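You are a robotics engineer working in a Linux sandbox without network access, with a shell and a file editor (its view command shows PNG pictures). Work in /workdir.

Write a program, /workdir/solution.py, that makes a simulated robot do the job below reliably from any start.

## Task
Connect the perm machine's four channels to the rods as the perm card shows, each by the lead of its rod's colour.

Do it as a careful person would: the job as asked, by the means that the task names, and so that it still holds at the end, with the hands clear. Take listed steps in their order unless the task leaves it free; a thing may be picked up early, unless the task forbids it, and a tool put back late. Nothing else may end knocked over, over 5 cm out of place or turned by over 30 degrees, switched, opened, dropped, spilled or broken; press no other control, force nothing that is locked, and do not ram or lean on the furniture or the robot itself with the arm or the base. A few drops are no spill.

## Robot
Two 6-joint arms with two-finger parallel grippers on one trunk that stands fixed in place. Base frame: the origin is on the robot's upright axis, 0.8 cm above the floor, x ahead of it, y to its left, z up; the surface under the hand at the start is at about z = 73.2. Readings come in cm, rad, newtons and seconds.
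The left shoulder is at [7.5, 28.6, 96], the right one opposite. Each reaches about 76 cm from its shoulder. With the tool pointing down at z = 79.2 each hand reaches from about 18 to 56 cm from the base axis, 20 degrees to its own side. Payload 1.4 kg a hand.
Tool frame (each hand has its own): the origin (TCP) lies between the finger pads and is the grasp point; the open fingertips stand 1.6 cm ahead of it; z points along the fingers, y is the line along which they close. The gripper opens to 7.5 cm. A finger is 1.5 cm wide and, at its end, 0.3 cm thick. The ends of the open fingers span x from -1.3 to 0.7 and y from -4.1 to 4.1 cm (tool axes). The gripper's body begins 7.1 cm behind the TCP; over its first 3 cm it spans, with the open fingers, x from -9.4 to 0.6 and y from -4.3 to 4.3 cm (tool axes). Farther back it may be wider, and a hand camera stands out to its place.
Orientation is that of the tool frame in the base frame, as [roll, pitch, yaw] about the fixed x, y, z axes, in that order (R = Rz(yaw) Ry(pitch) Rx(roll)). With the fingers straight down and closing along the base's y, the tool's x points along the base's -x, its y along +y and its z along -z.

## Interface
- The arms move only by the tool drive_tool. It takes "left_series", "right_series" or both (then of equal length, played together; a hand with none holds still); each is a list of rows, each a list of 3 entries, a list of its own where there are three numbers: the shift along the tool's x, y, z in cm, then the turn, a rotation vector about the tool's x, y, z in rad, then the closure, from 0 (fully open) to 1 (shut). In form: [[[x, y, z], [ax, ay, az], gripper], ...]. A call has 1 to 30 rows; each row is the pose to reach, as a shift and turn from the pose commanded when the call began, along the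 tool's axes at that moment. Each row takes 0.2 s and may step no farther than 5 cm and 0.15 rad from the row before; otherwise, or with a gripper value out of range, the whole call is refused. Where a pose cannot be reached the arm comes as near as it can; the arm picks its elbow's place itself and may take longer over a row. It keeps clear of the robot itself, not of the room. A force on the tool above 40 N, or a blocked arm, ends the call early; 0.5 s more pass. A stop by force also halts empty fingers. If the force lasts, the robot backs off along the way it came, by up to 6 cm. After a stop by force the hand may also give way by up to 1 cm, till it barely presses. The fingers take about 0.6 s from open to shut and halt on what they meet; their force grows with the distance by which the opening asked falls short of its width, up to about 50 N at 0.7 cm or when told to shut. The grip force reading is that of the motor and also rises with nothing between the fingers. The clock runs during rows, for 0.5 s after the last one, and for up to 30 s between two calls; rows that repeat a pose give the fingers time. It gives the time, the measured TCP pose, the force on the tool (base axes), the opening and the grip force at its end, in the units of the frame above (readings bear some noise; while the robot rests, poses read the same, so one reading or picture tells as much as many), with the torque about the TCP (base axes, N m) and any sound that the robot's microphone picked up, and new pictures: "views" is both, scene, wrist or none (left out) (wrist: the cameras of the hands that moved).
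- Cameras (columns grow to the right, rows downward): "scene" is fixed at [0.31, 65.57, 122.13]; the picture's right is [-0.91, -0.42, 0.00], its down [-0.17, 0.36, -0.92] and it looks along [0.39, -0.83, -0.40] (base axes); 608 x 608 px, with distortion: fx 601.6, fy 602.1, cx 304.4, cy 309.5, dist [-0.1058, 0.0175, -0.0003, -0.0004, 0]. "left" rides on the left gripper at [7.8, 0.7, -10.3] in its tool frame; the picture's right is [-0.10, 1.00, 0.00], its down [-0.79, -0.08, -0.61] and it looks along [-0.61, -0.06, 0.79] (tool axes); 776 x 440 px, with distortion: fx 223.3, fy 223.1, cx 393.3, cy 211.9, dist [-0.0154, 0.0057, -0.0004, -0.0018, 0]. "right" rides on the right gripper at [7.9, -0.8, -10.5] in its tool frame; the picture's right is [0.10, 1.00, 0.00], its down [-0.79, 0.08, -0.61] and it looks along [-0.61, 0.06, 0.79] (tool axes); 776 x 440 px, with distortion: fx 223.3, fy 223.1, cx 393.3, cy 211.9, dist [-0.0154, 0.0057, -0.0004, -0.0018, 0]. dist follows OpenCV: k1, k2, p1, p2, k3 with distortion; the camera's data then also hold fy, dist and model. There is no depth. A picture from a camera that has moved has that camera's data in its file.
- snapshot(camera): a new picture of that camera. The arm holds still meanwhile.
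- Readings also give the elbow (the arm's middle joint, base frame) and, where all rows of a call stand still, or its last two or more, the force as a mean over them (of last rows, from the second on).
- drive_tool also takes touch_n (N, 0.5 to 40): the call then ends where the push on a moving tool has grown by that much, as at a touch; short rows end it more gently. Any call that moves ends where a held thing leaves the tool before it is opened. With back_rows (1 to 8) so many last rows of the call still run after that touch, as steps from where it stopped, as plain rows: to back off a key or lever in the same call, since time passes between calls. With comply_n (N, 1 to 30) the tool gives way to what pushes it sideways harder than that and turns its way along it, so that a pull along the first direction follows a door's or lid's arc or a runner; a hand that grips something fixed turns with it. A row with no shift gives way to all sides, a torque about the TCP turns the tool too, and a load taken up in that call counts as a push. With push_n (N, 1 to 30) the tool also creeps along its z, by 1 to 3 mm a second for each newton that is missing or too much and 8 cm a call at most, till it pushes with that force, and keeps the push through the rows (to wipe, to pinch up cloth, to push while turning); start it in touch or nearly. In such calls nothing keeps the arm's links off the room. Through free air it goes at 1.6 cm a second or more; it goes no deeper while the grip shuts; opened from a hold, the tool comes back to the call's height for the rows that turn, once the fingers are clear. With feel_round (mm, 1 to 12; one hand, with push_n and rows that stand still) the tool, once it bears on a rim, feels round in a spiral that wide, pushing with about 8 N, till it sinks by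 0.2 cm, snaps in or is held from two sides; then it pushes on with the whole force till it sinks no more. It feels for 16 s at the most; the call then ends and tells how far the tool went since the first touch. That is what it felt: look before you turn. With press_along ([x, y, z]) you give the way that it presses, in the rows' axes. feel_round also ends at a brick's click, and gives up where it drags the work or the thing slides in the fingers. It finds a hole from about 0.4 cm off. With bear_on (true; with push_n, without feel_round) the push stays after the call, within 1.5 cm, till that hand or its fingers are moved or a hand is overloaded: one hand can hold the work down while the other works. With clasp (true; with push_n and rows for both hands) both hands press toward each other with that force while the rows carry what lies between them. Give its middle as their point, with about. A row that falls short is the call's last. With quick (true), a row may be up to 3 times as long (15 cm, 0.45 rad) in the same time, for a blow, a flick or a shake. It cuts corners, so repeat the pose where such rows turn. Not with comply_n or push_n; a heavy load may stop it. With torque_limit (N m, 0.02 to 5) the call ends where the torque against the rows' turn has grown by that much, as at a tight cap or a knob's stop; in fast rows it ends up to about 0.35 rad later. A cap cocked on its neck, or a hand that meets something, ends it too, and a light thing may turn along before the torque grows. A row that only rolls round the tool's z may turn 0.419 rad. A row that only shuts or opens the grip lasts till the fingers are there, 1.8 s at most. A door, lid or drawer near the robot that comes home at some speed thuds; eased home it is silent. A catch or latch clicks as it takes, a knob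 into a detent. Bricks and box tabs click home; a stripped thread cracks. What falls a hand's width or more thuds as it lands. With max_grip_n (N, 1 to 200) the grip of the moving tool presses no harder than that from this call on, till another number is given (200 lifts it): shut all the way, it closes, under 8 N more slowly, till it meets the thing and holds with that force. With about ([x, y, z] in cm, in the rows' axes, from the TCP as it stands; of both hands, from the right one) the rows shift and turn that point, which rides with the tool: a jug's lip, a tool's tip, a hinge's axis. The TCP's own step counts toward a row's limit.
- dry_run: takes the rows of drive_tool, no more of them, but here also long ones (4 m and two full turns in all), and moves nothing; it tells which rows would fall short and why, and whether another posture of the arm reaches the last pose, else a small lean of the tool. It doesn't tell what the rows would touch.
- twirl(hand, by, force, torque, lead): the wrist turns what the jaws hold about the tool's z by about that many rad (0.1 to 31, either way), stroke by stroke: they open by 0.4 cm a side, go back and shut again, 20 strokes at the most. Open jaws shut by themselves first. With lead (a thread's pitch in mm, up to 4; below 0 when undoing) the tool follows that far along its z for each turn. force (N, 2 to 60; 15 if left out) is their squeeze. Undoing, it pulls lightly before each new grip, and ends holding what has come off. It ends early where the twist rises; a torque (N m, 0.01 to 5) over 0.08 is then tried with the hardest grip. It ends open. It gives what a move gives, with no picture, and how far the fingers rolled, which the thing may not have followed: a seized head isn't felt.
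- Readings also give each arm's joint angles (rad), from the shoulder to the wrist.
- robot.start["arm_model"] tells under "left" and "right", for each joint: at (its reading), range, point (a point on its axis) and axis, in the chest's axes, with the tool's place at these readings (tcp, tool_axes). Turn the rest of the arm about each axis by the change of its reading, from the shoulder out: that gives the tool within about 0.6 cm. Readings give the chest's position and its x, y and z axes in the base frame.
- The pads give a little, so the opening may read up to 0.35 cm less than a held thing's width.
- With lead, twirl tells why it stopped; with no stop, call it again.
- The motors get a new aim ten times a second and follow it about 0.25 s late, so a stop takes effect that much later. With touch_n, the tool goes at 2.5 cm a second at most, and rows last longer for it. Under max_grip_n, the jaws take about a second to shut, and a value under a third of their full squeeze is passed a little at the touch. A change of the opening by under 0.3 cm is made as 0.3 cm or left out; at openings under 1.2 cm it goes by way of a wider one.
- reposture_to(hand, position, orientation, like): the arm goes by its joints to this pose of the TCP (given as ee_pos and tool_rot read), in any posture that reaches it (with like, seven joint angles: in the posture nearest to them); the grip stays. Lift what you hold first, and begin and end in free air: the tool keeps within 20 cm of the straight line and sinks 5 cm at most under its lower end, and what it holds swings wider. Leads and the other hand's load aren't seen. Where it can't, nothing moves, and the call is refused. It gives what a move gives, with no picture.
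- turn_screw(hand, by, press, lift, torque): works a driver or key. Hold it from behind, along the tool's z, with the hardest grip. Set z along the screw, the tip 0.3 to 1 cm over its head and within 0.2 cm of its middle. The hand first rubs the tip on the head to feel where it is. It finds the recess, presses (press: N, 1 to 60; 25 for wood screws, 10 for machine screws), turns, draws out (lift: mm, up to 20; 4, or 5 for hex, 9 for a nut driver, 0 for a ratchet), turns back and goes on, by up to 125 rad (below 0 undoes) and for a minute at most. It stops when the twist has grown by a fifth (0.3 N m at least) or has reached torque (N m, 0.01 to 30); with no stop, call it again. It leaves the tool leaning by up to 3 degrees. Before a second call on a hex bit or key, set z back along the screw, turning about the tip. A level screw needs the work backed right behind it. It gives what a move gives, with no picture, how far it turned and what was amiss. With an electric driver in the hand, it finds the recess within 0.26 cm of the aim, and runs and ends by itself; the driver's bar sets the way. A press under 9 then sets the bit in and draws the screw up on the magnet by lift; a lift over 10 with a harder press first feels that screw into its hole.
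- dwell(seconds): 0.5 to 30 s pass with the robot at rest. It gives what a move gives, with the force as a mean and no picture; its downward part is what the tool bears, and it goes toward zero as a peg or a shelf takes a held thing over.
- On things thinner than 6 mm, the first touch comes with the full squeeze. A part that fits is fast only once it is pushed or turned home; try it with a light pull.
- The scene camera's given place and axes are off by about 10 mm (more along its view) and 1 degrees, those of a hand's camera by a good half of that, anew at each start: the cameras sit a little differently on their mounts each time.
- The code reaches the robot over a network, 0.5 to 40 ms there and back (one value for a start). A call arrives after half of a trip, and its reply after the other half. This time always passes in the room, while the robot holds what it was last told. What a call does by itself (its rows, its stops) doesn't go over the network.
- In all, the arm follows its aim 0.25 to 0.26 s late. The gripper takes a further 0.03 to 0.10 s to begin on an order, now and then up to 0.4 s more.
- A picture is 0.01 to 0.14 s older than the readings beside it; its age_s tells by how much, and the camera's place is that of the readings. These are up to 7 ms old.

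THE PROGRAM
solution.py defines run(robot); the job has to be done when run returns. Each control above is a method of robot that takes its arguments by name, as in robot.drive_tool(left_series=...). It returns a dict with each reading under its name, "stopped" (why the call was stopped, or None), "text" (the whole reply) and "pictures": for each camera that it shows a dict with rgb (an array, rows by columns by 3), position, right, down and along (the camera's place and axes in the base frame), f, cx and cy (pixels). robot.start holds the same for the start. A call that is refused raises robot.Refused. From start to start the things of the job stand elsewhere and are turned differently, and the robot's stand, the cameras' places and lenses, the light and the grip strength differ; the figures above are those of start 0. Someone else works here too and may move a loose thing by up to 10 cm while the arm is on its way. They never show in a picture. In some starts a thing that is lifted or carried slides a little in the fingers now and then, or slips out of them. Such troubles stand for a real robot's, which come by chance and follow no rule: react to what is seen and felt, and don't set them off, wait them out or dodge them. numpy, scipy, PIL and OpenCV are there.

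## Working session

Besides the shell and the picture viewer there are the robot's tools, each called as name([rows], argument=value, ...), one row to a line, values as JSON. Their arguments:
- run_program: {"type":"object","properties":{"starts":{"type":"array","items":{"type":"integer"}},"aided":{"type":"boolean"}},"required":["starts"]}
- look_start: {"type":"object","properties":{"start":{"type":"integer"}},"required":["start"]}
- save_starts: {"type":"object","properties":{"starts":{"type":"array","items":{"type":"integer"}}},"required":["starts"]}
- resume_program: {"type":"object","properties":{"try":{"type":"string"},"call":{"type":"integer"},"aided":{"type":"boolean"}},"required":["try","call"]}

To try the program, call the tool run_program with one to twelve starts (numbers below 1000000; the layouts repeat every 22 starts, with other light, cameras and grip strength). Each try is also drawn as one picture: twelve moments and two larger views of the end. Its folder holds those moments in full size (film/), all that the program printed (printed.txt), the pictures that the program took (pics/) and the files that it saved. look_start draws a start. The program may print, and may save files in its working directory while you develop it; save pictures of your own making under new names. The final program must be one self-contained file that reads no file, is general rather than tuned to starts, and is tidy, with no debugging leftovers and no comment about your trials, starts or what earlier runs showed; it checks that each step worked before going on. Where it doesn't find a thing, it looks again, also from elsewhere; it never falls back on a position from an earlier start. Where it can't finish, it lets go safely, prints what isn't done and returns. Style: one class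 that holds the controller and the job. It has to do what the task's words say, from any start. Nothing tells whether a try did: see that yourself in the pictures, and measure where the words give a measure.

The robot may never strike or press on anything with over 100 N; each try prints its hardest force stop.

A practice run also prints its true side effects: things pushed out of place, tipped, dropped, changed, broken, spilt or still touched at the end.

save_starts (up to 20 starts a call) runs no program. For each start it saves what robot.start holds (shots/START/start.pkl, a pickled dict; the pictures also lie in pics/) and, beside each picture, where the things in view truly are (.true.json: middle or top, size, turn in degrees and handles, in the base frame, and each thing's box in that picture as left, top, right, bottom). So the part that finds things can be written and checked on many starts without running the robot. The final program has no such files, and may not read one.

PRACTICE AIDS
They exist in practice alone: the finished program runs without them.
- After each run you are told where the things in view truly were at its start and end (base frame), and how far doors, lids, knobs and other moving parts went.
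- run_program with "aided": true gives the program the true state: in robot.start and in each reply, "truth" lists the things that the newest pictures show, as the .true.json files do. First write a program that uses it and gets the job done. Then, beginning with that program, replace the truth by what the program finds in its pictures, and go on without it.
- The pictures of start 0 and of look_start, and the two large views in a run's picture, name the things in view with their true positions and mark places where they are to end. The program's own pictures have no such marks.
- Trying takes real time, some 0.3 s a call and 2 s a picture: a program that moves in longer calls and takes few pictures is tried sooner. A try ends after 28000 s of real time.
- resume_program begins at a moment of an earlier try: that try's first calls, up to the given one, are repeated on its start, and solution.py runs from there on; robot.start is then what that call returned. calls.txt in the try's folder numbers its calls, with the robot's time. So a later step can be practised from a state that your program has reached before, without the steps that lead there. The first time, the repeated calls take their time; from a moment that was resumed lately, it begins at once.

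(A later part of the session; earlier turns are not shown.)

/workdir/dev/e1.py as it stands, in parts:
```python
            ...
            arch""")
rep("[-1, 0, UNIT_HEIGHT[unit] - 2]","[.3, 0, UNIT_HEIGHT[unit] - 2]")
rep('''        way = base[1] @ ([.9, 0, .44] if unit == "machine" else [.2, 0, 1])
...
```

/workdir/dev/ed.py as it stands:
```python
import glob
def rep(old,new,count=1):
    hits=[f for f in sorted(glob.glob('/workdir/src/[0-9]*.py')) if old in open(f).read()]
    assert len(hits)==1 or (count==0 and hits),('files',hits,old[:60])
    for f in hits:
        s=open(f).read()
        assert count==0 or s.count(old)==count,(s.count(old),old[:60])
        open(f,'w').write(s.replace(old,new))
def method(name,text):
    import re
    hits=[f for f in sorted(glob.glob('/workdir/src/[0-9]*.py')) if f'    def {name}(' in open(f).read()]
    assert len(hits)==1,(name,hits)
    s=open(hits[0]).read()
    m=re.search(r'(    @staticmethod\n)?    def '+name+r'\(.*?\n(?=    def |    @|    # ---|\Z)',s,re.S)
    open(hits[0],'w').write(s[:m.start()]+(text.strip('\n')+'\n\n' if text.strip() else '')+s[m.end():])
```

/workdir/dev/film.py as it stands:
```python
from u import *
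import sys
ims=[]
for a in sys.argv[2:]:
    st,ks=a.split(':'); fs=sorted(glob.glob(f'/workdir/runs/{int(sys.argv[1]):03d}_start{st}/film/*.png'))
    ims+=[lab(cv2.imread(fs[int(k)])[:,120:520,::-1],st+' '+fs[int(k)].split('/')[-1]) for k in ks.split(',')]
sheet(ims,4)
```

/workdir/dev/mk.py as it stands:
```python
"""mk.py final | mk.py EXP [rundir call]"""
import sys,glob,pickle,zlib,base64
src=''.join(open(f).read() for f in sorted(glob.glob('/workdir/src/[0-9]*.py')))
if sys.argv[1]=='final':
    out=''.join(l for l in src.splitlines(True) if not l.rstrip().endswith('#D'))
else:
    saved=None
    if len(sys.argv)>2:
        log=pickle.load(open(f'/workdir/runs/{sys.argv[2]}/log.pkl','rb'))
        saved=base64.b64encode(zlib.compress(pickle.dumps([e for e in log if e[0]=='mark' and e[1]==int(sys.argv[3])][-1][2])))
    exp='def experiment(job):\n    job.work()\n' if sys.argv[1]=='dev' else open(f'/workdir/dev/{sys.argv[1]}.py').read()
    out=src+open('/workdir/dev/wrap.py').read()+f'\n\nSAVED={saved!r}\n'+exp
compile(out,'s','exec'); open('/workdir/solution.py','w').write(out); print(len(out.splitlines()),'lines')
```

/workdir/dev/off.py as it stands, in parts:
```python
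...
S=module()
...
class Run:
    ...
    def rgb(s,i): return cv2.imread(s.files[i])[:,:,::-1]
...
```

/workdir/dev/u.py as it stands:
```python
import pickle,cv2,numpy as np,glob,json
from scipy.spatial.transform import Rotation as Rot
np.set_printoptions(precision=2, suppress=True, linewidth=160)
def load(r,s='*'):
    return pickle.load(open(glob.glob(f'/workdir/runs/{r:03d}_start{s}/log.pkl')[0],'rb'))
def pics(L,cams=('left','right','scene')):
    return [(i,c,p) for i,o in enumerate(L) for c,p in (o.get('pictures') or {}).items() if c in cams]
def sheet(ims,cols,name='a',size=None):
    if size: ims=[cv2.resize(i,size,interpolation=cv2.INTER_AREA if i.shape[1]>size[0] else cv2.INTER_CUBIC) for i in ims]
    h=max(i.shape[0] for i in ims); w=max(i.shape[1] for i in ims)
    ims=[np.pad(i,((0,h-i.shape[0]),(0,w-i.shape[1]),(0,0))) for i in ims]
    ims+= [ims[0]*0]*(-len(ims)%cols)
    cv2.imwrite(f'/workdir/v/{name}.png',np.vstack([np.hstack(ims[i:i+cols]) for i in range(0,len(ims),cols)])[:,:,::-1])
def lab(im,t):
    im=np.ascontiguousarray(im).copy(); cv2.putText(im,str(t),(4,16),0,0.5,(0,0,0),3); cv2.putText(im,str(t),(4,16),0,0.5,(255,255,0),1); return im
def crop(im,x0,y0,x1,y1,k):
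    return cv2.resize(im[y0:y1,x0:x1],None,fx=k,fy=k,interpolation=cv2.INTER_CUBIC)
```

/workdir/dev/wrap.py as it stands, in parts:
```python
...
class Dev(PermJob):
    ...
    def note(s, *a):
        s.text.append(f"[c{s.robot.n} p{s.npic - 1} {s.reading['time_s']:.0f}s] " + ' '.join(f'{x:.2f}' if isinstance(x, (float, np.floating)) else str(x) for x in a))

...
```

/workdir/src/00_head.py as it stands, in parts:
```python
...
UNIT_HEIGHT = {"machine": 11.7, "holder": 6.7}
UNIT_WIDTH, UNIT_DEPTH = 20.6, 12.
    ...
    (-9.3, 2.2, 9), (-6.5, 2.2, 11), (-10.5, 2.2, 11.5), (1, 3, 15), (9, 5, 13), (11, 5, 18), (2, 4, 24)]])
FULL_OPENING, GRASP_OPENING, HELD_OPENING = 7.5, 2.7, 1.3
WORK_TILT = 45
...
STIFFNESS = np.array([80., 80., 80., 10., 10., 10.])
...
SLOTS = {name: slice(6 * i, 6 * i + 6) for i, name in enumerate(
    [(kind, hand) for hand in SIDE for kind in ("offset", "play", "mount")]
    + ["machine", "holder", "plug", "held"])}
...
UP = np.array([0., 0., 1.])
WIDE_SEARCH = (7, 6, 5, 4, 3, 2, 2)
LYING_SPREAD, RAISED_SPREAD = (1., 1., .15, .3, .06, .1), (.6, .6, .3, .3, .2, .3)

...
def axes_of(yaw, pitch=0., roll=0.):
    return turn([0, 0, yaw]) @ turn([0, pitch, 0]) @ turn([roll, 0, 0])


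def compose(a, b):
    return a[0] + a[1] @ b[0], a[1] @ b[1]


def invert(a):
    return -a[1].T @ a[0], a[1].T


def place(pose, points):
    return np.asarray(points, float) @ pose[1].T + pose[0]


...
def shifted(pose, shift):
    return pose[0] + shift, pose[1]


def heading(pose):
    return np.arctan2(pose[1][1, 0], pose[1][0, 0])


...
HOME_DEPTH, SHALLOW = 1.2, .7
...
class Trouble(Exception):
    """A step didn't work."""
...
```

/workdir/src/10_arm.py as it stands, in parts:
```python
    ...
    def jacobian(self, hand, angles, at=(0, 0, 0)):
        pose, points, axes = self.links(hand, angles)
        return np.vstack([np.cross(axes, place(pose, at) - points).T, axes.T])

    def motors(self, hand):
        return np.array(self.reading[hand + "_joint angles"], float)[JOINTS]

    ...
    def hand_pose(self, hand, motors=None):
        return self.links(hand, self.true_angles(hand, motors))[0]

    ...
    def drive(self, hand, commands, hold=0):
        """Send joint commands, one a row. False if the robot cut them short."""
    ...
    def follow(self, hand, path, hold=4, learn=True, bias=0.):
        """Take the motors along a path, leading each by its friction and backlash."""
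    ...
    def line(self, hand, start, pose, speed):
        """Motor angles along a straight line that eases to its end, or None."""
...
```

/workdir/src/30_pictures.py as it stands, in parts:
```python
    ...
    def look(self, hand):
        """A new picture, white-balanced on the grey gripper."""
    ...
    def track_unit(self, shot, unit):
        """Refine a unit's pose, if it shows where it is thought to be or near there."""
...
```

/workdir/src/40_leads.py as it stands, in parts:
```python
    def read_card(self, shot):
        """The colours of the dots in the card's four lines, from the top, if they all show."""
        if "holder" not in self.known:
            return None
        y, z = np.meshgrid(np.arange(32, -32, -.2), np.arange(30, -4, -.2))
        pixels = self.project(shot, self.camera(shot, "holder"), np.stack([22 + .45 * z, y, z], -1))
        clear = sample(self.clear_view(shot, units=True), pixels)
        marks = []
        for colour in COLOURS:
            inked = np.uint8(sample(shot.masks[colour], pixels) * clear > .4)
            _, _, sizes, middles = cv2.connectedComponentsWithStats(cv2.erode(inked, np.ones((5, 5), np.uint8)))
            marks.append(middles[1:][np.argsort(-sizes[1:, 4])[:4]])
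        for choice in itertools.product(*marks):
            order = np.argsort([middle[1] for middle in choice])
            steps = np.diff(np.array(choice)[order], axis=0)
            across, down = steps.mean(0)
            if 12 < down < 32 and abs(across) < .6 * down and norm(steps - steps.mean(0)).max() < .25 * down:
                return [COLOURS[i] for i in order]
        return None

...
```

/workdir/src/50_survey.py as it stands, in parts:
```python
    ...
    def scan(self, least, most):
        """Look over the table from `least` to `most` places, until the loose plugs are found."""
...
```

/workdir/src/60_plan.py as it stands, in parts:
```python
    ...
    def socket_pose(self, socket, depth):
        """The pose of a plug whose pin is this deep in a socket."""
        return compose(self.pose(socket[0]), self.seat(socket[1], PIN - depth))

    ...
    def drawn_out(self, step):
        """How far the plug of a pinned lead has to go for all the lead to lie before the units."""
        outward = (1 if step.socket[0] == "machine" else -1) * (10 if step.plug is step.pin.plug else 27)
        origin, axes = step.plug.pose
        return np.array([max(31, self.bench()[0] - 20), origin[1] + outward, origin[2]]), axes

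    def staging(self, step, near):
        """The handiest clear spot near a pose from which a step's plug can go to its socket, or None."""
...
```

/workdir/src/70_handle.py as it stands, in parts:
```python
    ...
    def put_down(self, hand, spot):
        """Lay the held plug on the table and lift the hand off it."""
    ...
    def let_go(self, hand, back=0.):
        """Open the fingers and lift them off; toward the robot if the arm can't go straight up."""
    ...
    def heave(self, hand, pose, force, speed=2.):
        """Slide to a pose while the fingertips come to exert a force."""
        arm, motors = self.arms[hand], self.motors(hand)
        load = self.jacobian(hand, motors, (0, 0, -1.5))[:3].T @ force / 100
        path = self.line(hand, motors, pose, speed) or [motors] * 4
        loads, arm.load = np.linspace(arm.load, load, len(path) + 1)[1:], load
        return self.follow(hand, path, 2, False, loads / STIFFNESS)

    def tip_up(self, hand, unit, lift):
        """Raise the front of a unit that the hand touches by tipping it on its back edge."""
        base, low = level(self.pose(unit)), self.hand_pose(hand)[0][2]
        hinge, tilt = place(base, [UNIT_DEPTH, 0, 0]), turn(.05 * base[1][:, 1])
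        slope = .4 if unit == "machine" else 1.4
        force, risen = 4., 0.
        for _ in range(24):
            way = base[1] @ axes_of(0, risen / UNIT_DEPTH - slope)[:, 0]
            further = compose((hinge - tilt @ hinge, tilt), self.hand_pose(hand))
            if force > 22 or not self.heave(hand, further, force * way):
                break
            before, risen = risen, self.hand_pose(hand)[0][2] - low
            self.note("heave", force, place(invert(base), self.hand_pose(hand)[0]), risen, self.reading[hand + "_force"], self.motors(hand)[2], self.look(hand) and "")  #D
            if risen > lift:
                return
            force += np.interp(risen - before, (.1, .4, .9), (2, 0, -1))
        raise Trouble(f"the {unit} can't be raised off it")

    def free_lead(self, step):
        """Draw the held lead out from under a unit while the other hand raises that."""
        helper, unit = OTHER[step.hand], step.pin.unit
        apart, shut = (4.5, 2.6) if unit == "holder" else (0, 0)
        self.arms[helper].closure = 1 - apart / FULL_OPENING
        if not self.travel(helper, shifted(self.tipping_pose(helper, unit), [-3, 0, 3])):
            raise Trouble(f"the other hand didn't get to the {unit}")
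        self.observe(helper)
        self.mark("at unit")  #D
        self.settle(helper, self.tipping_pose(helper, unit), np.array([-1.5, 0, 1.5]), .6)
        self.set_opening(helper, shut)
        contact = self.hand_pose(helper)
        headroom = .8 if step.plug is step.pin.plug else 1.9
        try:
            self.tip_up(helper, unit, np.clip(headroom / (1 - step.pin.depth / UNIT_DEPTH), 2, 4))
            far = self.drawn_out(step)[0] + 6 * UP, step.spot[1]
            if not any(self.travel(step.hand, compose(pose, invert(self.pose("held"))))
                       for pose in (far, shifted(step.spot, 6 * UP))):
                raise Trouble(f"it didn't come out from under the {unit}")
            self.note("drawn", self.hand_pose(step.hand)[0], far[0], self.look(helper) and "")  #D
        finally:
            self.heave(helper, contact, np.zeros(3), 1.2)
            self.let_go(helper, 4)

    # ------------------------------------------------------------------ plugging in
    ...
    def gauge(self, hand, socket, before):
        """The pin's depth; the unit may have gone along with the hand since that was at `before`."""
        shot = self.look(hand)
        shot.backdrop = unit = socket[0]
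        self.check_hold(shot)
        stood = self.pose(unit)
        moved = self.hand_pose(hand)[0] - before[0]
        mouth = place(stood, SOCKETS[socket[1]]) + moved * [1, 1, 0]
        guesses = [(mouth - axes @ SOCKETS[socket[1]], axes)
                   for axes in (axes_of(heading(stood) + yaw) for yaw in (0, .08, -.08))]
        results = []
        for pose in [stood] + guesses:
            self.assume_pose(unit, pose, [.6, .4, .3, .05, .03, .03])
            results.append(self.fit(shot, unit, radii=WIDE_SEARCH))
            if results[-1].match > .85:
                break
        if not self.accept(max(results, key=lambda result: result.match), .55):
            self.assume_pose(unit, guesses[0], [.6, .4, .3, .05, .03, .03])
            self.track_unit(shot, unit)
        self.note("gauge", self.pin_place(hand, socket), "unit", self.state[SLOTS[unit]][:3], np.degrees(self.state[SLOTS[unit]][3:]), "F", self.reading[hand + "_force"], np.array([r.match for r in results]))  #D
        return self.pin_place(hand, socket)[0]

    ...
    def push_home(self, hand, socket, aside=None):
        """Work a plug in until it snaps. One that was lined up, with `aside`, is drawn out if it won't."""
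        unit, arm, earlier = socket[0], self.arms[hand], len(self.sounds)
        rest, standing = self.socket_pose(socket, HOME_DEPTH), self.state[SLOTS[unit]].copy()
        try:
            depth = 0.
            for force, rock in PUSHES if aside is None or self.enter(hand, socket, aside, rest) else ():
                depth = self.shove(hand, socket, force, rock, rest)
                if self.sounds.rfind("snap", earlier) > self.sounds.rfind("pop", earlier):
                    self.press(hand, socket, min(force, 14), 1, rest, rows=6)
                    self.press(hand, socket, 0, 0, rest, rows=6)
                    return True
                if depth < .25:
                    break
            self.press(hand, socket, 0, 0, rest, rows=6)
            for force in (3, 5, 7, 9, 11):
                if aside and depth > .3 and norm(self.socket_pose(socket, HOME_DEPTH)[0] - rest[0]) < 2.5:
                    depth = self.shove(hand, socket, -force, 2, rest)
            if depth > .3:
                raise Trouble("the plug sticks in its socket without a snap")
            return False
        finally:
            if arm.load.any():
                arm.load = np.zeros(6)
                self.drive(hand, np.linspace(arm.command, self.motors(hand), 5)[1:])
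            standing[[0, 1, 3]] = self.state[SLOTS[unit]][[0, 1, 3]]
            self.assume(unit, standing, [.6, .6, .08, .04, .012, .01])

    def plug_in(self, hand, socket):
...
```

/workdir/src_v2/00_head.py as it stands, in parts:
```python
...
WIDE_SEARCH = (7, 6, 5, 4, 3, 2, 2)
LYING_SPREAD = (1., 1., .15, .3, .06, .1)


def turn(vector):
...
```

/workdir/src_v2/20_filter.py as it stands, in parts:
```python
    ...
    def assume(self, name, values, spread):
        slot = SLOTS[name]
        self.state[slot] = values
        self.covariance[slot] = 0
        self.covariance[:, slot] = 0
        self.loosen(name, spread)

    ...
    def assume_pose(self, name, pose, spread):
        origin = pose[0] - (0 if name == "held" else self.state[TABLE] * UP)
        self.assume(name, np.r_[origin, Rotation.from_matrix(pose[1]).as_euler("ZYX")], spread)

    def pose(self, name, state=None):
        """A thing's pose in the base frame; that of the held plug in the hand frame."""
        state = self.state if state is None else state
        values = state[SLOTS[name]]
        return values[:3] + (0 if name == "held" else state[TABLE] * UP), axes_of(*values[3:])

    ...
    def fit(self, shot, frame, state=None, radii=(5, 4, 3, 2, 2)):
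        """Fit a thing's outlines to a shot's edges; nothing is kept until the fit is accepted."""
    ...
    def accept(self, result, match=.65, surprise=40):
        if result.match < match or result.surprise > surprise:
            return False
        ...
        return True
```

View /workdir/v/a.png

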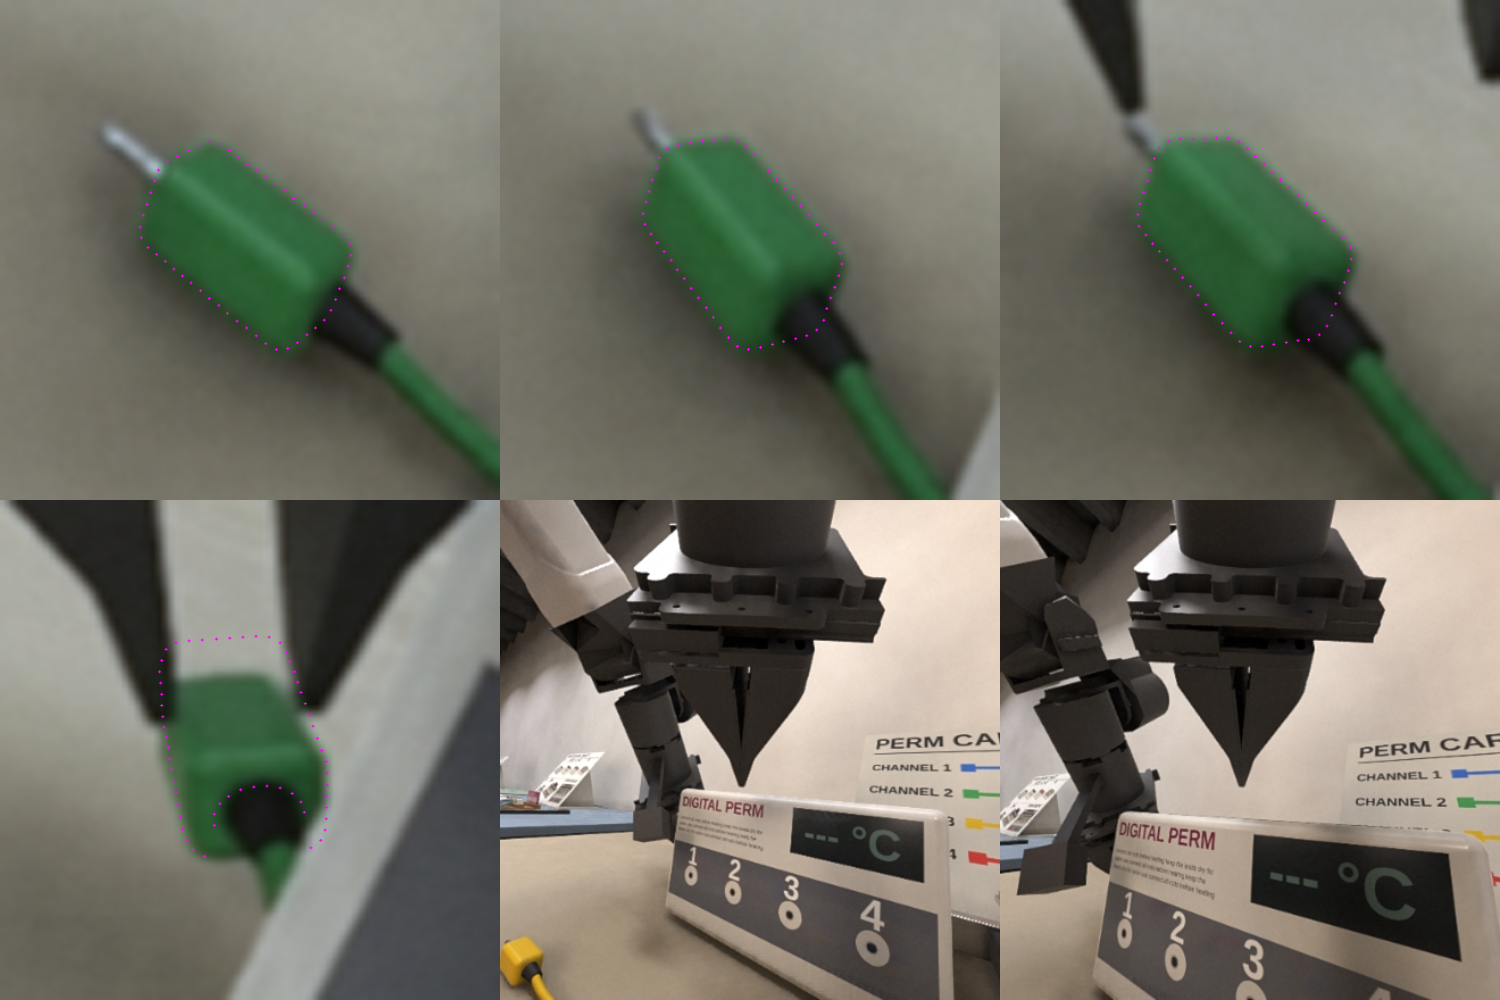

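```bash
cd /workdir/dev; cat > x5.py <<'E'
def experiment(job):
    job.table_points=[p.pose[0] for p in job.loose]
    step=job.attempts[-1][0]
    step.spot=job.staging(step,job.drawn_out(step)); job.note('spot',step.spot[0],heading(step.spot))
    job.free_lead(step)
    job.put_down(step.hand, step.spot)
    job.scan(3,3)
E
python mk.py x5 016_start21 58 2>&1 | tail -1; grep -n MARK ../runs/016_start21/notes.txt; python mk.py x5 016_start21 60
```

```text
IndexError: list index out of range
1:[c0 p-1 0s] MARK start
2:[c28 p12 63s] MARK surveyed
15:[c60 p24 138s] MARK at unit
1695 lines
```

resume_program(try="016_start21", call=60)

```text
start 21: the program ran to its end; ended at 192 s after 26 calls; force stops 0; side effects: none; picture: runs/017_start21/film.png
truly, at the start (base frame, cm): red lead middle [45.5, 16.1, 75.2]; red plug middle [47.9, 39.2, 75.6], turned 174.0 degrees; red plug middle [42.5, -7.0, 75.6], turned 171.0 degrees; blue lead middle [45.6, 2.9, 75.2]; blue plug middle [45.4, 25.5, 75.6], turned -164.0 degrees; blue plug middle [43.1, -20.2, 75.6], turned 177.0 degrees; yellow lead middle [49.2, 5.6, 75.2]; yellow plug middle [50.1, 28.9, 75.6], turned 177.0 degrees; yellow plug middle [48.1, -17.7, 75.6], turned 177.0 degrees; green lead middle [61.5, 11.2, 75.2]; green plug middle [69.0, 33.2, 75.7], turned 161.0 degrees; green plug middle [53.8, -10.8, 75.6], turned 162.0 degrees
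truly, at the end (base frame, cm): red lead middle [45.5, 16.1, 75.2]; red plug middle [47.9, 39.2, 75.6], turned 174.0 degrees; red plug middle [42.5, -7.0, 75.6], turned 171.0 degrees; blue lead middle [45.6, 2.9, 75.2]; blue plug middle [45.4, 25.5, 75.6], turned -164.0 degrees; blue plug middle [43.1, -20.2, 75.6], turned 177.0 degrees; yellow lead middle [49.2, 5.6, 75.2]; yellow plug middle [50.1, 28.9, 75.6], turned 177.0 degrees; yellow plug middle [48.1, -17.7, 75.6], turned 177.0 degrees; green lead middle [61.4, 11.2, 75.3]; green plug middle [68.0, 32.8, 75.9], turned 155.0 degrees; green plug middle [53.8, -10.8, 75.6], turned 162.0 degrees; perm machine middle [65.1, 16.5, 80.9], turned -97.0 degrees; perm rod holder middle [65.3, -7.5, 78.3], turned -96.0 degrees; perm card middle [90.8, -6.1, 88.2], turned -97.0 degrees
```

```bash
cd /workdir; cat runs/017_*/notes.txt | cut -c1-200; cd dev; python film.py 17 21:3,5,7,9
```

```text
[c60 p-1 138s] MARK start
[c60 p-1 138s] spot [52.68 37.03 74.76] 1.05
[c62 p0 140s] MARK at unit
[c63 p0 143s] settle [-0.15  0.52  0.08]
[c66 p1 146s] heave 4.00 [-1.09  0.41 12.22] 1.58 [-9.7, -4.4, -0.9] 0.72 
[c68 p2 148s] heave 3.00 [ 2.02 -0.55 14.64] 4.00 [-8.3, -8.1, -1.1] 0.49 
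[c69 p2 151s] STOP stopped in row 9 (left hand): the held thing left the tool; the commanded pose is now the measured one []
[c71 p3 154s] drawn [52.78 36.92 82.53] [38.68 40.62 80.45] 
[c86 p6 192s] scan 3 r(41.6,-8.3,-102) b(45.9,23.8,101) y(50.6,26.9,85) b(41.7,-21.6,-94) y(46.7,-19.3,-91) g(52.7,-12.6,-107) r(48.8,37.4,82) g(68.8,30.1,70) ['machine', 'holder']
```

```bash
cd /workdir/dev; cat > e2.py <<'E'
from ed import *
method('tip_up','''
    def tip_up(self, hand, unit, lift):
        """Raise the front of a unit that the hand touches by tipping it on its back edge."""
        touch = compose(invert(self.pose(unit)), self.hand_pose(hand))
        hinge, tilt = np.array([UNIT_DEPTH, 0, 0]), axes_of(0, .04)
        further = compose((hinge - tilt @ hinge, tilt), touch)
        force, risen = 4., 0.
        for _ in range(24):
            stood, before = self.pose(unit), self.hand_pose(hand)
            slope = min(.03 * force - .1, .4) if unit == "machine" else 1.4
            if force > 24 or not self.heave(hand, compose(stood, further), force * stood[1] @ axes_of(0, -slope)[:, 0]):
                break
            carried = compose(compose(self.hand_pose(hand), invert(before)), stood)
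            self.pursue(self.look(hand), unit, [stood, carried])
            gain, risen = self.state[SLOTS[unit]][2] - risen, self.state[SLOTS[unit]][2]
            self.note("heave", force, place(invert(self.pose(unit)), self.hand_pose(hand)[0]) - touch[0], self.state[SLOTS[unit]], self.reading[hand + "_force"], self.motors(hand)[2])  #D
            if risen > lift:
                return
            force += np.interp(gain, (.1, .4, .9), (2, 0, -1))
        raise Trouble(f"the {unit} can't be raised off it")
''')
rep('''        results = []
        for pose in [stood] + guesses:
            self.assume_pose(unit, pose, [.6, .4, .3, .05, .03, .03])
            results.append(self.fit(shot, unit, radii=WIDE_SEARCH))
            if results[-1].match > .85:
                break
        if not self.accept(max(results, key=lambda result: result.match), .55):
            self.assume_pose(unit, guesses[0], [.6, .4, .3, .05, .03, .03])
            self.track_unit(shot, unit)
''','''        self.pursue(shot, unit, [stood] + guesses)
''')
rep(', np.array([r.match for r in results]))  #D',')  #D')
rep('    def read_card(self','''    def pursue(self, shot, unit, guesses):
        """Find a unit that a hand pushes; the first guess is where it stood, the second where it would be taken."""
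        results = []
        for pose in guesses:
            self.assume_pose(unit, pose, PUSHED_SPREAD)
            results.append(self.fit(shot, unit, radii=WIDE_SEARCH))
            if results[-1].match > .85:
                break
        self.note("pursue", np.array([r.match for r in results]))  #D
        if not self.accept(max(results, key=lambda result: result.match), .55):
            self.assume_pose(unit, guesses[1], PUSHED_SPREAD)
            self.track_unit(shot, unit)

    def let_stand(self, unit, standing):
        """Take it that a unit that was pushed stands as level again as it did in this earlier state."""
        values = np.where([1, 1, 0, 1, 0, 0], self.state[SLOTS[unit]], standing[SLOTS[unit]])
        self.assume(unit, values, [.6, .6, .08, .04, .012, .01])

    def read_card(self''')
rep('''            standing[[0, 1, 3]] = self.state[SLOTS[unit]][[0, 1, 3]]
            self.assume(unit, standing, [.6, .6, .08, .04, .012, .01])
''','''            self.let_stand(unit, standing)
''')
rep("self.socket_pose(socket, HOME_DEPTH), self.state[SLOTS[unit]].copy()","self.socket_pose(socket, HOME_DEPTH), self.state.copy()")
rep("LYING_SPREAD, RAISED_SPREAD = (1., 1., .15, .3, .06, .1), (.6, .6, .3, .3, .2, .3)","LYING_SPREAD = (1., 1., .15, .3, .06, .1)\nRAISED_SPREAD = (.6, .6, .3, .3, .2, .3)\nPUSHED_SPREAD = (.6, .4, .3, .05, .03, .03)")
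rep("        contact = self.hand_pose(helper)\n","        contact, standing = self.hand_pose(helper), self.state.copy()\n")
rep("            self.let_go(helper, 4)\n","            self.let_stand(unit, standing)\n            self.let_go(helper, 4)\n")
rep("[.3, 0, UNIT_HEIGHT[unit] - 2]","[.3, 0, UNIT_HEIGHT[unit] - 2.2]")
E
python e2.py; python mk.py x5 016_start21 60
```

```text
1709 lines
```

resume_program(try="016_start21", call=60)

```text
start 21: the program ran to its end; ended at 201 s after 33 calls; force stops 0; side effects: none; picture: runs/018_start21/film.png
truly, at the start (base frame, cm): red lead middle [45.5, 16.1, 75.2]; red plug middle [47.9, 39.2, 75.6], turned 174.0 degrees; red plug middle [42.5, -7.0, 75.6], turned 171.0 degrees; blue lead middle [45.6, 2.9, 75.2]; blue plug middle [45.4, 25.5, 75.6], turned -164.0 degrees; blue plug middle [43.1, -20.2, 75.6], turned 177.0 degrees; yellow lead middle [49.2, 5.6, 75.2]; yellow plug middle [50.1, 28.9, 75.6], turned 177.0 degrees; yellow plug middle [48.1, -17.7, 75.6], turned 177.0 degrees; green lead middle [61.5, 11.2, 75.2]; green plug middle [69.0, 33.2, 75.7], turned 161.0 degrees; green plug middle [53.8, -10.8, 75.6], turned 162.0 degrees
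truly, at the end (base frame, cm): red lead middle [45.5, 16.1, 75.2]; red plug middle [47.9, 39.2, 75.6], turned 174.0 degrees; red plug middle [42.5, -7.0, 75.6], turned 171.0 degrees; blue lead middle [45.6, 2.9, 75.2]; blue plug middle [45.4, 25.5, 75.6], turned -164.0 degrees; blue plug middle [43.1, -20.2, 75.6], turned 177.0 degrees; yellow lead middle [49.2, 5.6, 75.2]; yellow plug middle [50.1, 28.9, 75.6], turned 177.0 degrees; yellow plug middle [48.1, -17.7, 75.6], turned 177.0 degrees; green lead middle [61.3, 11.7, 75.3]; green plug middle [65.7, 33.8, 75.9], turned 170.0 degrees; green plug middle [54.1, -10.3, 75.6], turned 161.0 degrees; perm rod holder middle [65.3, -7.5, 78.3], turned -96.0 degrees; perm machine middle [64.9, 16.4, 80.9], turned -97.0 degrees
```

```bash
cd /workdir; cat runs/018_*/notes.txt | cut -c1-200; cd dev; python film.py 18 21:3,5,7,9
```

```text
[c60 p-1 138s] MARK start
[c60 p-1 138s] spot [52.68 37.03 74.76] 1.05
[c62 p0 140s] MARK at unit
[c63 p0 143s] settle [-0.18  0.5  -0.08]
[c66 p1 146s] pursue [1.]
[c66 p1 146s] heave 4.00 [-0.01 -0.09  0.43] [59.12 15.24  0.15 -0.18  0.04 -0.  ] [-14.1, -8.9, 0.4] 0.78
[c68 p2 148s] pursue [1.]
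[c68 p2 148s] heave 5.66 [-0.   -0.11  0.35] [59.05 15.43  0.16 -0.17  0.04 -0.01] [-16.2, -8.9, 0.5] 0.75
[c70 p3 150s] pursue [1.]
[c70 p3 150s] heave 7.66 [0.02 0.43 1.02] [59.05 15.49  0.24 -0.17  0.04 -0.01] [-17.5, -5.8, 0.3] 0.72
[c72 p4 151s] pursue [1.]
[c72 p4 151s] heave 9.66 [0.02 0.42 1.02] [59.07 15.28  0.1  -0.17  0.04 -0.01] [-7.4, 4.9, 3.1] 0.72
[c74 p5 153s] pursue [1.]
[c74 p5 153s] heave 11.66 [0.   0.58 1.13] [59.05 15.33  0.3  -0.17  0.06 -0.02] [-13.0, 2.3, 1.9] 0.72
[c76 p6 155s] pursue [0.3  0.13]
[c76 p6 155s] heave 13.04 [0.   0.58 1.13] [68.76  8.21  5.38 -0.41 -0.07  0.07] [-8.0, -6.1, -2.0] 0.61
[c77 p6 158s] STOP stopped in row 9 (left hand): the held thing left the tool; the commanded pose is now the measured one []
[c79 p7 161s] drawn [52.74 37.07 82.39] [43.53 40.62 80.45] 
[c93 p9 201s] scan 2 r(41.6,-8.3,-103) b(45.8,23.8,101) y(46.7,-19.3,-93) b(41.7,-21.8,-94) g(53.0,-12.2,-107) r(48.8,37.3,82) y(50.6,26.9,84) None
```

```bash
cd /workdir/dev; cat > t23.py <<'E'
from off import *
r=Run(18,21)
sheet([lab(cv2.resize(r.rgb(i)[::-1,::-1][120:,188:658],None,fx=1.1,fy=1.1),i) for i in range(1,7)],3,'a')
np.set_printoptions(precision=3,suppress=True,linewidth=200)
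for e in r.moves:
    if 63<=e[1]<=76:
        x=e[2]; q=np.array(x['right_joint angles'])[S.JOINTS]; print(e[1],x['right_ee_pos'],x['right_force'],x['right_moment'],q,(e[3]['right'][0]-q)*S.STIFFNESS)
E
python t23.py
```

```text
63 [57.48, 17.64, 87.81] [-9.1, -8.5, 0.9] [0.1, -0.07, -0.08] [ 0.796  1.134  0.887 -0.003  1.812  0.115] [-0.832  2.234 -1.894  0.101 -0.061 -0.11 ]
64 [57.48, 17.64, 87.81] [-10.7, -8.7, 0.6] [0.1, -0.05, -0.07] [ 0.796  1.134  0.887 -0.003  1.812  0.115] [-0.832  2.234 -1.894  0.101 -0.061 -0.11 ]
65 [57.68, 17.63, 88.17] [-14.1, -8.9, 0.4] [0.02, -0.1, -0.05] [0.785 1.162 0.784 0.112 1.784 0.14 ] [-3.012  1.982 -2.    -0.31   0.416 -0.038]
67 [57.74, 17.66, 88.15] [-16.2, -8.9, 0.5] [0.11, 0.0, 0.04] [0.787 1.176 0.752 0.136 1.785 0.134] [-4.163  2.035 -2.603 -0.562  0.953 -0.25 ]
69 [57.96, 18.19, 88.97] [-17.5, -5.8, 0.3] [-0.03, -0.02, 0.0] [0.791 1.183 0.721 0.136 1.785 0.131] [-5.424  1.544 -1.78  -1.063  1.2   -0.301]
71 [58.06, 18.02, 88.91] [-7.4, 4.9, 3.1] [-0.13, 0.16, 0.12] [0.787 1.183 0.723 0.136 1.787 0.129] [-6.216  1.345 -0.52  -1.277  1.455 -0.346]
73 [58.38, 18.12, 89.35] [-13.0, 2.3, 1.9] [-0.17, 0.14, 0.17] [0.787 1.183 0.721 0.115 1.791 0.127] [-7.578  0.584 -0.835 -1.433  1.686 -0.185]
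75 [66.39, 10.74, 94.45] [-8.0, -6.1, -2.0] [0.01, 0.08, 0.02] [0.665 1.199 0.614 0.059 1.925 0.124] [ 0.959  1.37  -2.641 -0.121  0.11  -0.111]
```

View /workdir/v/a.png

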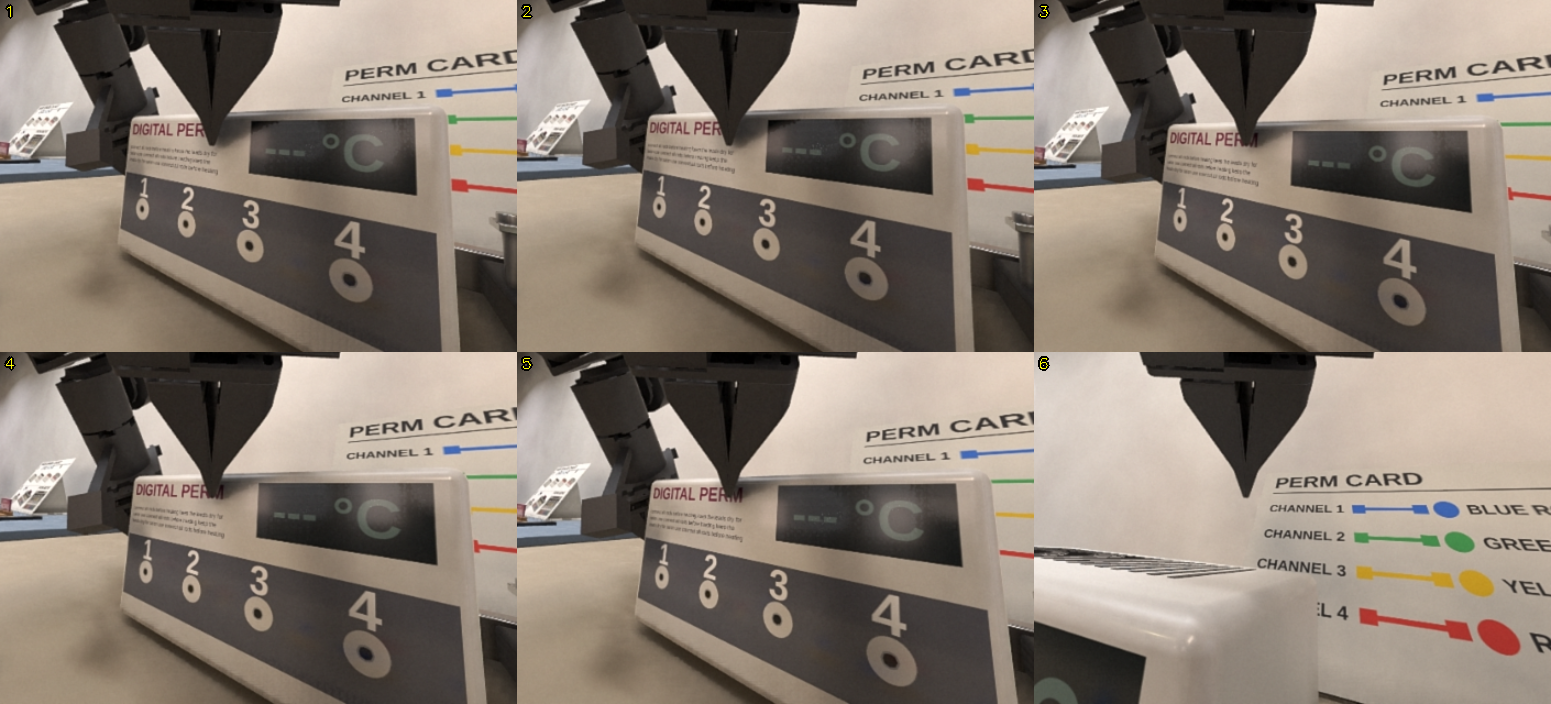

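```bash
cd /workdir/dev; cat > e2.py <<'E'
from ed import *
method('tip_up','''
    def tip_up(self, hand, unit, lift):
        """Raise the front of a unit that the hand touches by tipping it on its back edge."""
        touch = compose(invert(self.pose(unit)), self.hand_pose(hand))
        way = np.array([1, 0, .08] if unit == "machine" else [.2, 0, 1])
        force, risen = 4., 0.
        for _ in range(24):
            stood, before = self.pose(unit), self.hand_pose(hand)
            if force > 24 or not self.heave(hand, compose(stood, shifted(touch, .4 * way)), force * stood[1] @ way):
                break
            carried = compose(compose(self.hand_pose(hand), invert(before)), stood)
            found = self.pursue(self.look(hand), unit, [stood, carried])
            slid = place(invert(self.pose(unit)), self.hand_pose(hand)[0]) - touch[0]
            gain, risen = self.state[SLOTS[unit]][2] - risen, self.state[SLOTS[unit]][2]
            self.note("heave", force, slid, self.state[SLOTS[unit]], self.reading[hand + "_force"], self.motors(hand)[2])  #D
            if not found or slid[2] > 1.4:
                break
            if risen > lift:
                return
            force += np.interp(gain, (.1, .4, .9), (2, 0, -1))
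        raise Trouble(f"the {unit} can't be raised off it")
''')
rep('''        if not self.accept(max(results, key=lambda result: result.match), .55):
            self.assume_pose(unit, guesses[1], PUSHED_SPREAD)
            self.track_unit(shot, unit)
''','''        if self.accept(max(results, key=lambda result: result.match), .55):
            return True
        self.assume_pose(unit, guesses[1], PUSHED_SPREAD)
        return self.track_unit(shot, unit)
''')
rep("            self.let_stand(unit, standing)\n            self.let_go(helper, 4)\n","            self.assume(unit, standing, STANDING_SPREAD)\n            self.let_go(helper, 4)\n")
rep("self.hand_pose(helper), self.state.copy()\n","self.hand_pose(helper), self.state[SLOTS[unit]] * [1, 1, 0, 1, 0, 0]\n")
method('let_stand','')
rep('''            self.let_stand(unit, standing)
''','''            standing[[0, 1, 3]] = self.state[SLOTS[unit]][[0, 1, 3]]
            self.assume(unit, standing, STANDING_SPREAD)
''')
rep("self.socket_pose(socket, HOME_DEPTH), self.state.copy()","self.socket_pose(socket, HOME_DEPTH), self.state[SLOTS[unit]].copy()")
rep("PUSHED_SPREAD = (","STANDING_SPREAD = (.6, .6, .08, .04, .012, .01)\nPUSHED_SPREAD = (")
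rep("[.3, 0, UNIT_HEIGHT[unit] - 2.2]","[.3, 0, UNIT_HEIGHT[unit] - 1.8]")
E
python e2.py; python mk.py x5 016_start21 60
```

```text
1708 lines
```

resume_program(try="016_start21", call=60)

```text
start 21: the program ran to its end; ended at 164 s after 19 calls; force stops 0; side effects: perm green lead a is still touched; picture: runs/019_start21/film.png
truly, at the start (base frame, cm): red lead middle [45.5, 16.1, 75.2]; red plug middle [47.9, 39.2, 75.6], turned 174.0 degrees; red plug middle [42.5, -7.0, 75.6], turned 171.0 degrees; blue lead middle [45.6, 2.9, 75.2]; blue plug middle [45.4, 25.5, 75.6], turned -164.0 degrees; blue plug middle [43.1, -20.2, 75.6], turned 177.0 degrees; yellow lead middle [49.2, 5.6, 75.2]; yellow plug middle [50.1, 28.9, 75.6], turned 177.0 degrees; yellow plug middle [48.1, -17.7, 75.6], turned 177.0 degrees; green lead middle [61.5, 11.2, 75.2]; green plug middle [69.0, 33.2, 75.7], turned 161.0 degrees; green plug middle [53.8, -10.8, 75.6], turned 162.0 degrees
truly, at the end (base frame, cm): red lead middle [45.5, 16.1, 75.2]; red plug middle [47.9, 39.2, 75.6], turned 174.0 degrees; blue lead middle [45.6, 2.9, 75.2]; blue plug middle [45.4, 25.5, 75.6], turned -164.0 degrees; blue plug middle [43.1, -20.2, 75.6], turned 177.0 degrees; yellow lead middle [49.2, 5.6, 75.2]; yellow plug middle [50.1, 28.9, 75.6], turned 177.0 degrees; yellow plug middle [48.1, -17.7, 75.6], turned 177.0 degrees; green lead middle [61.2, 11.8, 75.4]; green plug middle [69.6, 31.7, 78.7], turned 130.0 degrees; green plug middle [54.1, -10.3, 75.6], turned 162.0 degrees; perm machine middle [65.6, 16.2, 80.9], turned -97.0 degrees; perm rod holder middle [65.3, -7.5, 78.3], turned -96.0 degrees; perm card middle [90.8, -6.1, 88.2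], turned -97.0 degrees
Traceback (most recent call last):
  File "solution.py", line 1694, in run
    experiment(job)
    ~~~~~~~~~~^^^^^
  File "solution.py", line 1706, in experiment
    job.free_lead(step)
    ~~~~~~~~~~~~~^^^^^^
  File "solution.py", line 1393, in free_lead
    self.tip_up(helper, unit, np.clip(headroom / (1 - step.pin.depth / UNIT_DEPTH), 2, 4))
    ~~~~~~~~~~~^^^^^^^^^^^^^^^^^^^^^^^^^^^^^^^^^^^^^^^^^^^^^^^^^^^^^^^^^^^^^^^^^^^^^^^^^^^
  File "solution.py", line 1377, in tip_up
    raise Trouble(f"the {unit} can't be raised off it")
<run_path>.Trouble: the machine can't be raised off it
```

```bash
cd /workdir; grep -v pursue runs/019_*/notes.txt | cut -c1-200; cd dev; python film.py 19 21:3,5,7,9
```

```text
[c60 p-1 138s] MARK start
[c60 p-1 138s] spot [52.68 37.03 74.76] 1.05
[c62 p0 140s] MARK at unit
[c63 p0 143s] settle [-0.14  0.48 -0.07]
[c66 p1 146s] heave 4.00 [-0.03  0.31  0.15] [59.06 15.04  0.03 -0.18  0.04 -0.01] [-14.2, -9.0, 0.6] 0.84
[c68 p2 148s] heave 6.00 [-0.03  0.28  0.14] [59.11 14.98  0.01 -0.18  0.04 -0.01] [-7.3, -0.4, 2.6] 0.84
[c70 p3 150s] heave 8.00 [-0.03  0.33  0.01] [59.04 15.1   0.08 -0.17  0.04 -0.01] [-19.8, -8.0, 0.2] 0.82
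[c72 p4 152s] heave 10.00 [-0.03  0.31  0.03] [59.05 15.04  0.06 -0.18  0.04 -0.01] [-16.6, -3.1, 1.2] 0.82
[c74 p5 153s] heave 12.00 [-0.03  0.28  0.18] [59.05 15.07  0.18 -0.17  0.06 -0.01] [-20.6, -6.1, 1.0] 0.81
[c76 p6 155s] heave 13.90 [-0.03  0.28  0.18] [62.87 13.68  3.03 -0.24  0.    0.03] [-16.8, -2.9, 2.1] 0.74
[c79 p6 164s] Traceback (most recent call last):
  File "solution.py", line 1694, in run
    experiment(job)
    ~~~~~~~~~~^^^^^
  File "solution.py", line 1706, in experiment
    job.free_lead(step)
    ~~~~~~~~~~~~~^^^^^^
  File "solution.py", line 1393, in free_lead
    self.tip_up(helper, unit, np.clip(headroom / (1 - step.pin.depth / UNIT_DEPTH), 2, 4))
    ~~~~~~~~~~~^^^^^^^^^^^^^^^^^^^^^^^^^^^^^^^^^^^^^^^^^^^^^^^^^^^^^^^^^^^^^^^^^^^^^^^^^^^
  File "solution.py", line 1377, in tip_up
    raise Trouble(f"the {unit} can't be raised off it")
<run_path>.Trouble: the machine can't be raised off it
```

```bash
cd /workdir/dev; cat > t23.py <<'E'
from off import *
r=Run(19,21)
fs=sorted(glob.glob(r.dir+'/film/*.png')); print([f.split('/')[-1] for f in fs])
sheet([lab(cv2.resize(r.rgb(i)[::-1,::-1][40:,188:688],None,fx=1,fy=1),i) for i in range(5,7)]+[cv2.resize(cv2.imread(fs[k])[...,::-1],(500,400)) for k in (7,8)],2,'a')
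np.set_printoptions(precision=3,suppress=True,linewidth=200)
for e in r.moves:
    if 72<=e[1]<=79:
        x=e[2]; q=np.array(x['right_joint angles'])[S.JOINTS]; print(e[1],x['right_ee_pos'],x['right_force'],x['right_moment'],q,(e[3]['right'][0]-q)*S.STIFFNESS)
E
python t23.py
```

```text
['00_138s.png', '01_138s.png', '02_146s.png', '03_146s.png', '04_146s.png', '05_155s.png', '06_155s.png', '07_164s.png', '08_164s.png', '09_164s.png', '10_164s.png', '11_164s.png']
73 [58.28, 17.53, 88.6] [-20.6, -6.1, 1.0] [0.01, 0.01, 0.18] [0.787 1.155 0.813 0.047 1.808 0.108] [-7.708  1.618 -3.132 -1.013  1.722 -0.196]
75 [61.3, 15.79, 91.56] [-16.8, -2.9, 2.1] [-0.04, 0.13, 0.22] [0.745 1.161 0.744 0.038 1.838 0.106] [-5.779  2.366 -1.38  -0.618  1.323 -0.183]
77 [58.52, 17.94, 90.56] [4.1, 3.1, -0.2] [-0.06, -0.09, -0.07] [ 0.792  1.114  0.885 -0.066  1.827  0.115] [ 0.63  -1.03   1.047  0.491 -0.158  0.109]
78 [58.48, 17.99, 90.57] [4.8, 3.9, -1.1] [-0.01, -0.09, -0.05] [ 0.792  1.112  0.885 -0.066  1.826  0.117] [ 0.63  -0.87   1.047  0.491 -0.148  0.089]
79 [54.93, 16.23, 93.79] [7.7, 6.6, -0.1] [-0.04, 0.05, 0.08] [ 0.819  0.888  1.168 -0.106  1.854  0.127] [ 0.636 -2.98   1.549 -0.186  0.15   0.132]
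```

View /workdir/v/a.png

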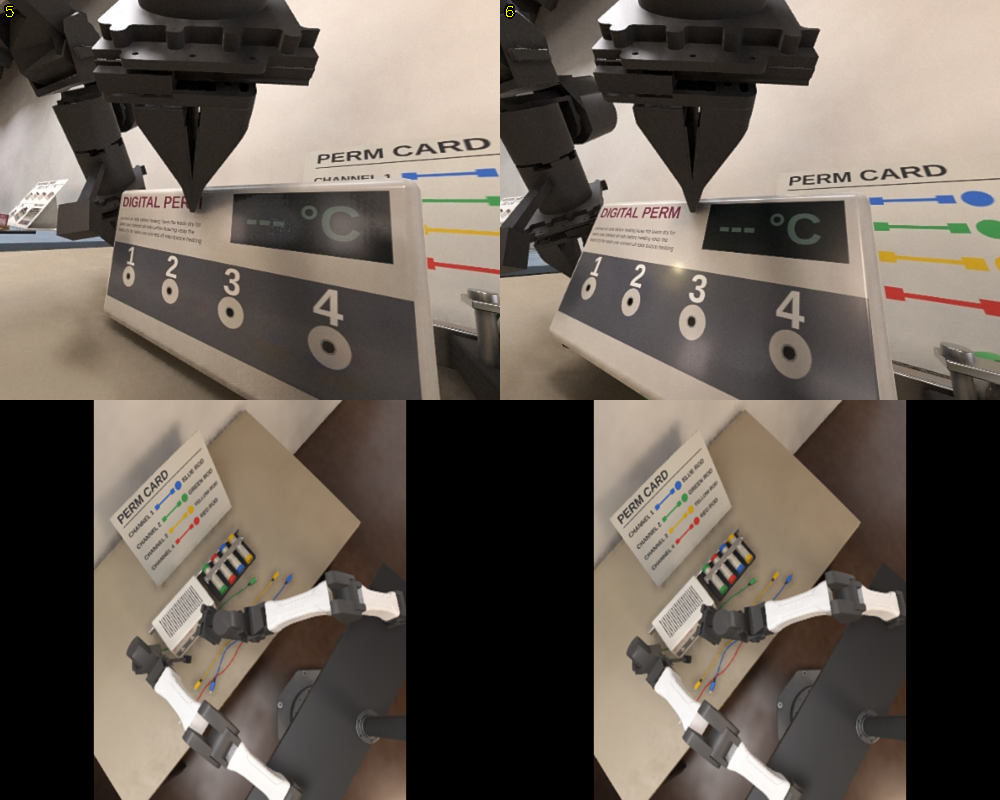

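```bash
cd /workdir/dev; cat > e2.py <<'E'
from ed import *
method('heave','''
    def heave(self, hand, pose, force):
        """Slide to a pose while the fingertips come to exert a force."""
        arm, motors = self.arms[hand], self.motors(hand)
        load = self.jacobian(hand, motors, FINGERTIP)[:3].T @ force / 100
        path = self.line(hand, motors, pose, 1) or [motors] * 4
        loads, arm.load = np.linspace(arm.load, load, len(path) + 1)[1:], load
        return self.follow(hand, path, 3, False, loads / STIFFNESS)

    def ease_off(self, hand, command, rows):
        """End a push by going to a command that has none in it."""
        arm = self.arms[hand]
        arm.load = np.zeros(6)
        self.drive(hand, np.linspace(arm.command, command, rows + 1)[1:])
''')
method('tip_up','''
    def tip_up(self, hand, unit, lift):
        """Raise the front of a unit that the hand touches by tipping it on its back edge."""
        touch = compose(invert(self.pose(unit)), self.hand_pose(hand))
        touched, way = place(touch, FINGERTIP), np.array([1, 0, .08] if unit == "machine" else [.2, 0, 1])
        force, risen = 4., 0.
        for _ in range(24):
            stood = self.pose(unit)
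            if force > 24 or not self.heave(hand, compose(stood, shifted(touch, .4 * way)), force * stood[1] @ way):
                break
            tips = place(self.hand_pose(hand), FINGERTIP)
            tilt = (tips - place(stood, touched))[2] / UNIT_DEPTH
            tipped = [(tips - axes @ (touched + slip * UP), axes) for slip in (0, .7, -.7)
                      for axes in (stood[1] @ axes_of(0, part * tilt) for part in (1.1, .8))]
            found = self.pursue(self.look(hand), unit, [stood] + tipped)
            slid = place(invert(self.pose(unit)), tips) - touched
            gain, risen = self.state[SLOTS[unit]][2] - risen, self.state[SLOTS[unit]][2]
            self.note("heave", force, slid, self.state[SLOTS[unit]], self.reading[hand + "_force"], self.motors(hand)[2])  #D
            if not found or slid[2] > 2:
                break
            if risen > lift:
                return
            force += np.interp(gain, (.05, .4, 3), (1.5, 0, -5))
        raise Trouble(f"the {unit} can't be raised off it")
''')
rep("            self.heave(helper, contact, np.zeros(3), 1.2)\n","            self.ease_off(helper, contact, 24)\n")
rep("contact, standing = self.hand_pose(helper),","contact, standing = self.arms[helper].command,")
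rep('''                arm.load = np.zeros(6)
                self.drive(hand, np.linspace(arm.command, self.motors(hand), 5)[1:])
''','''                self.ease_off(hand, self.motors(hand), 4)
''')
rep("FULL_OPENING, GRASP_OPENING, HELD","FINGERTIP = np.array([0, 0, -1.6])\nFULL_OPENING, GRASP_OPENING, HELD")
E
python e2.py; python mk.py x5 016_start21 60
```

```text
1717 lines
```

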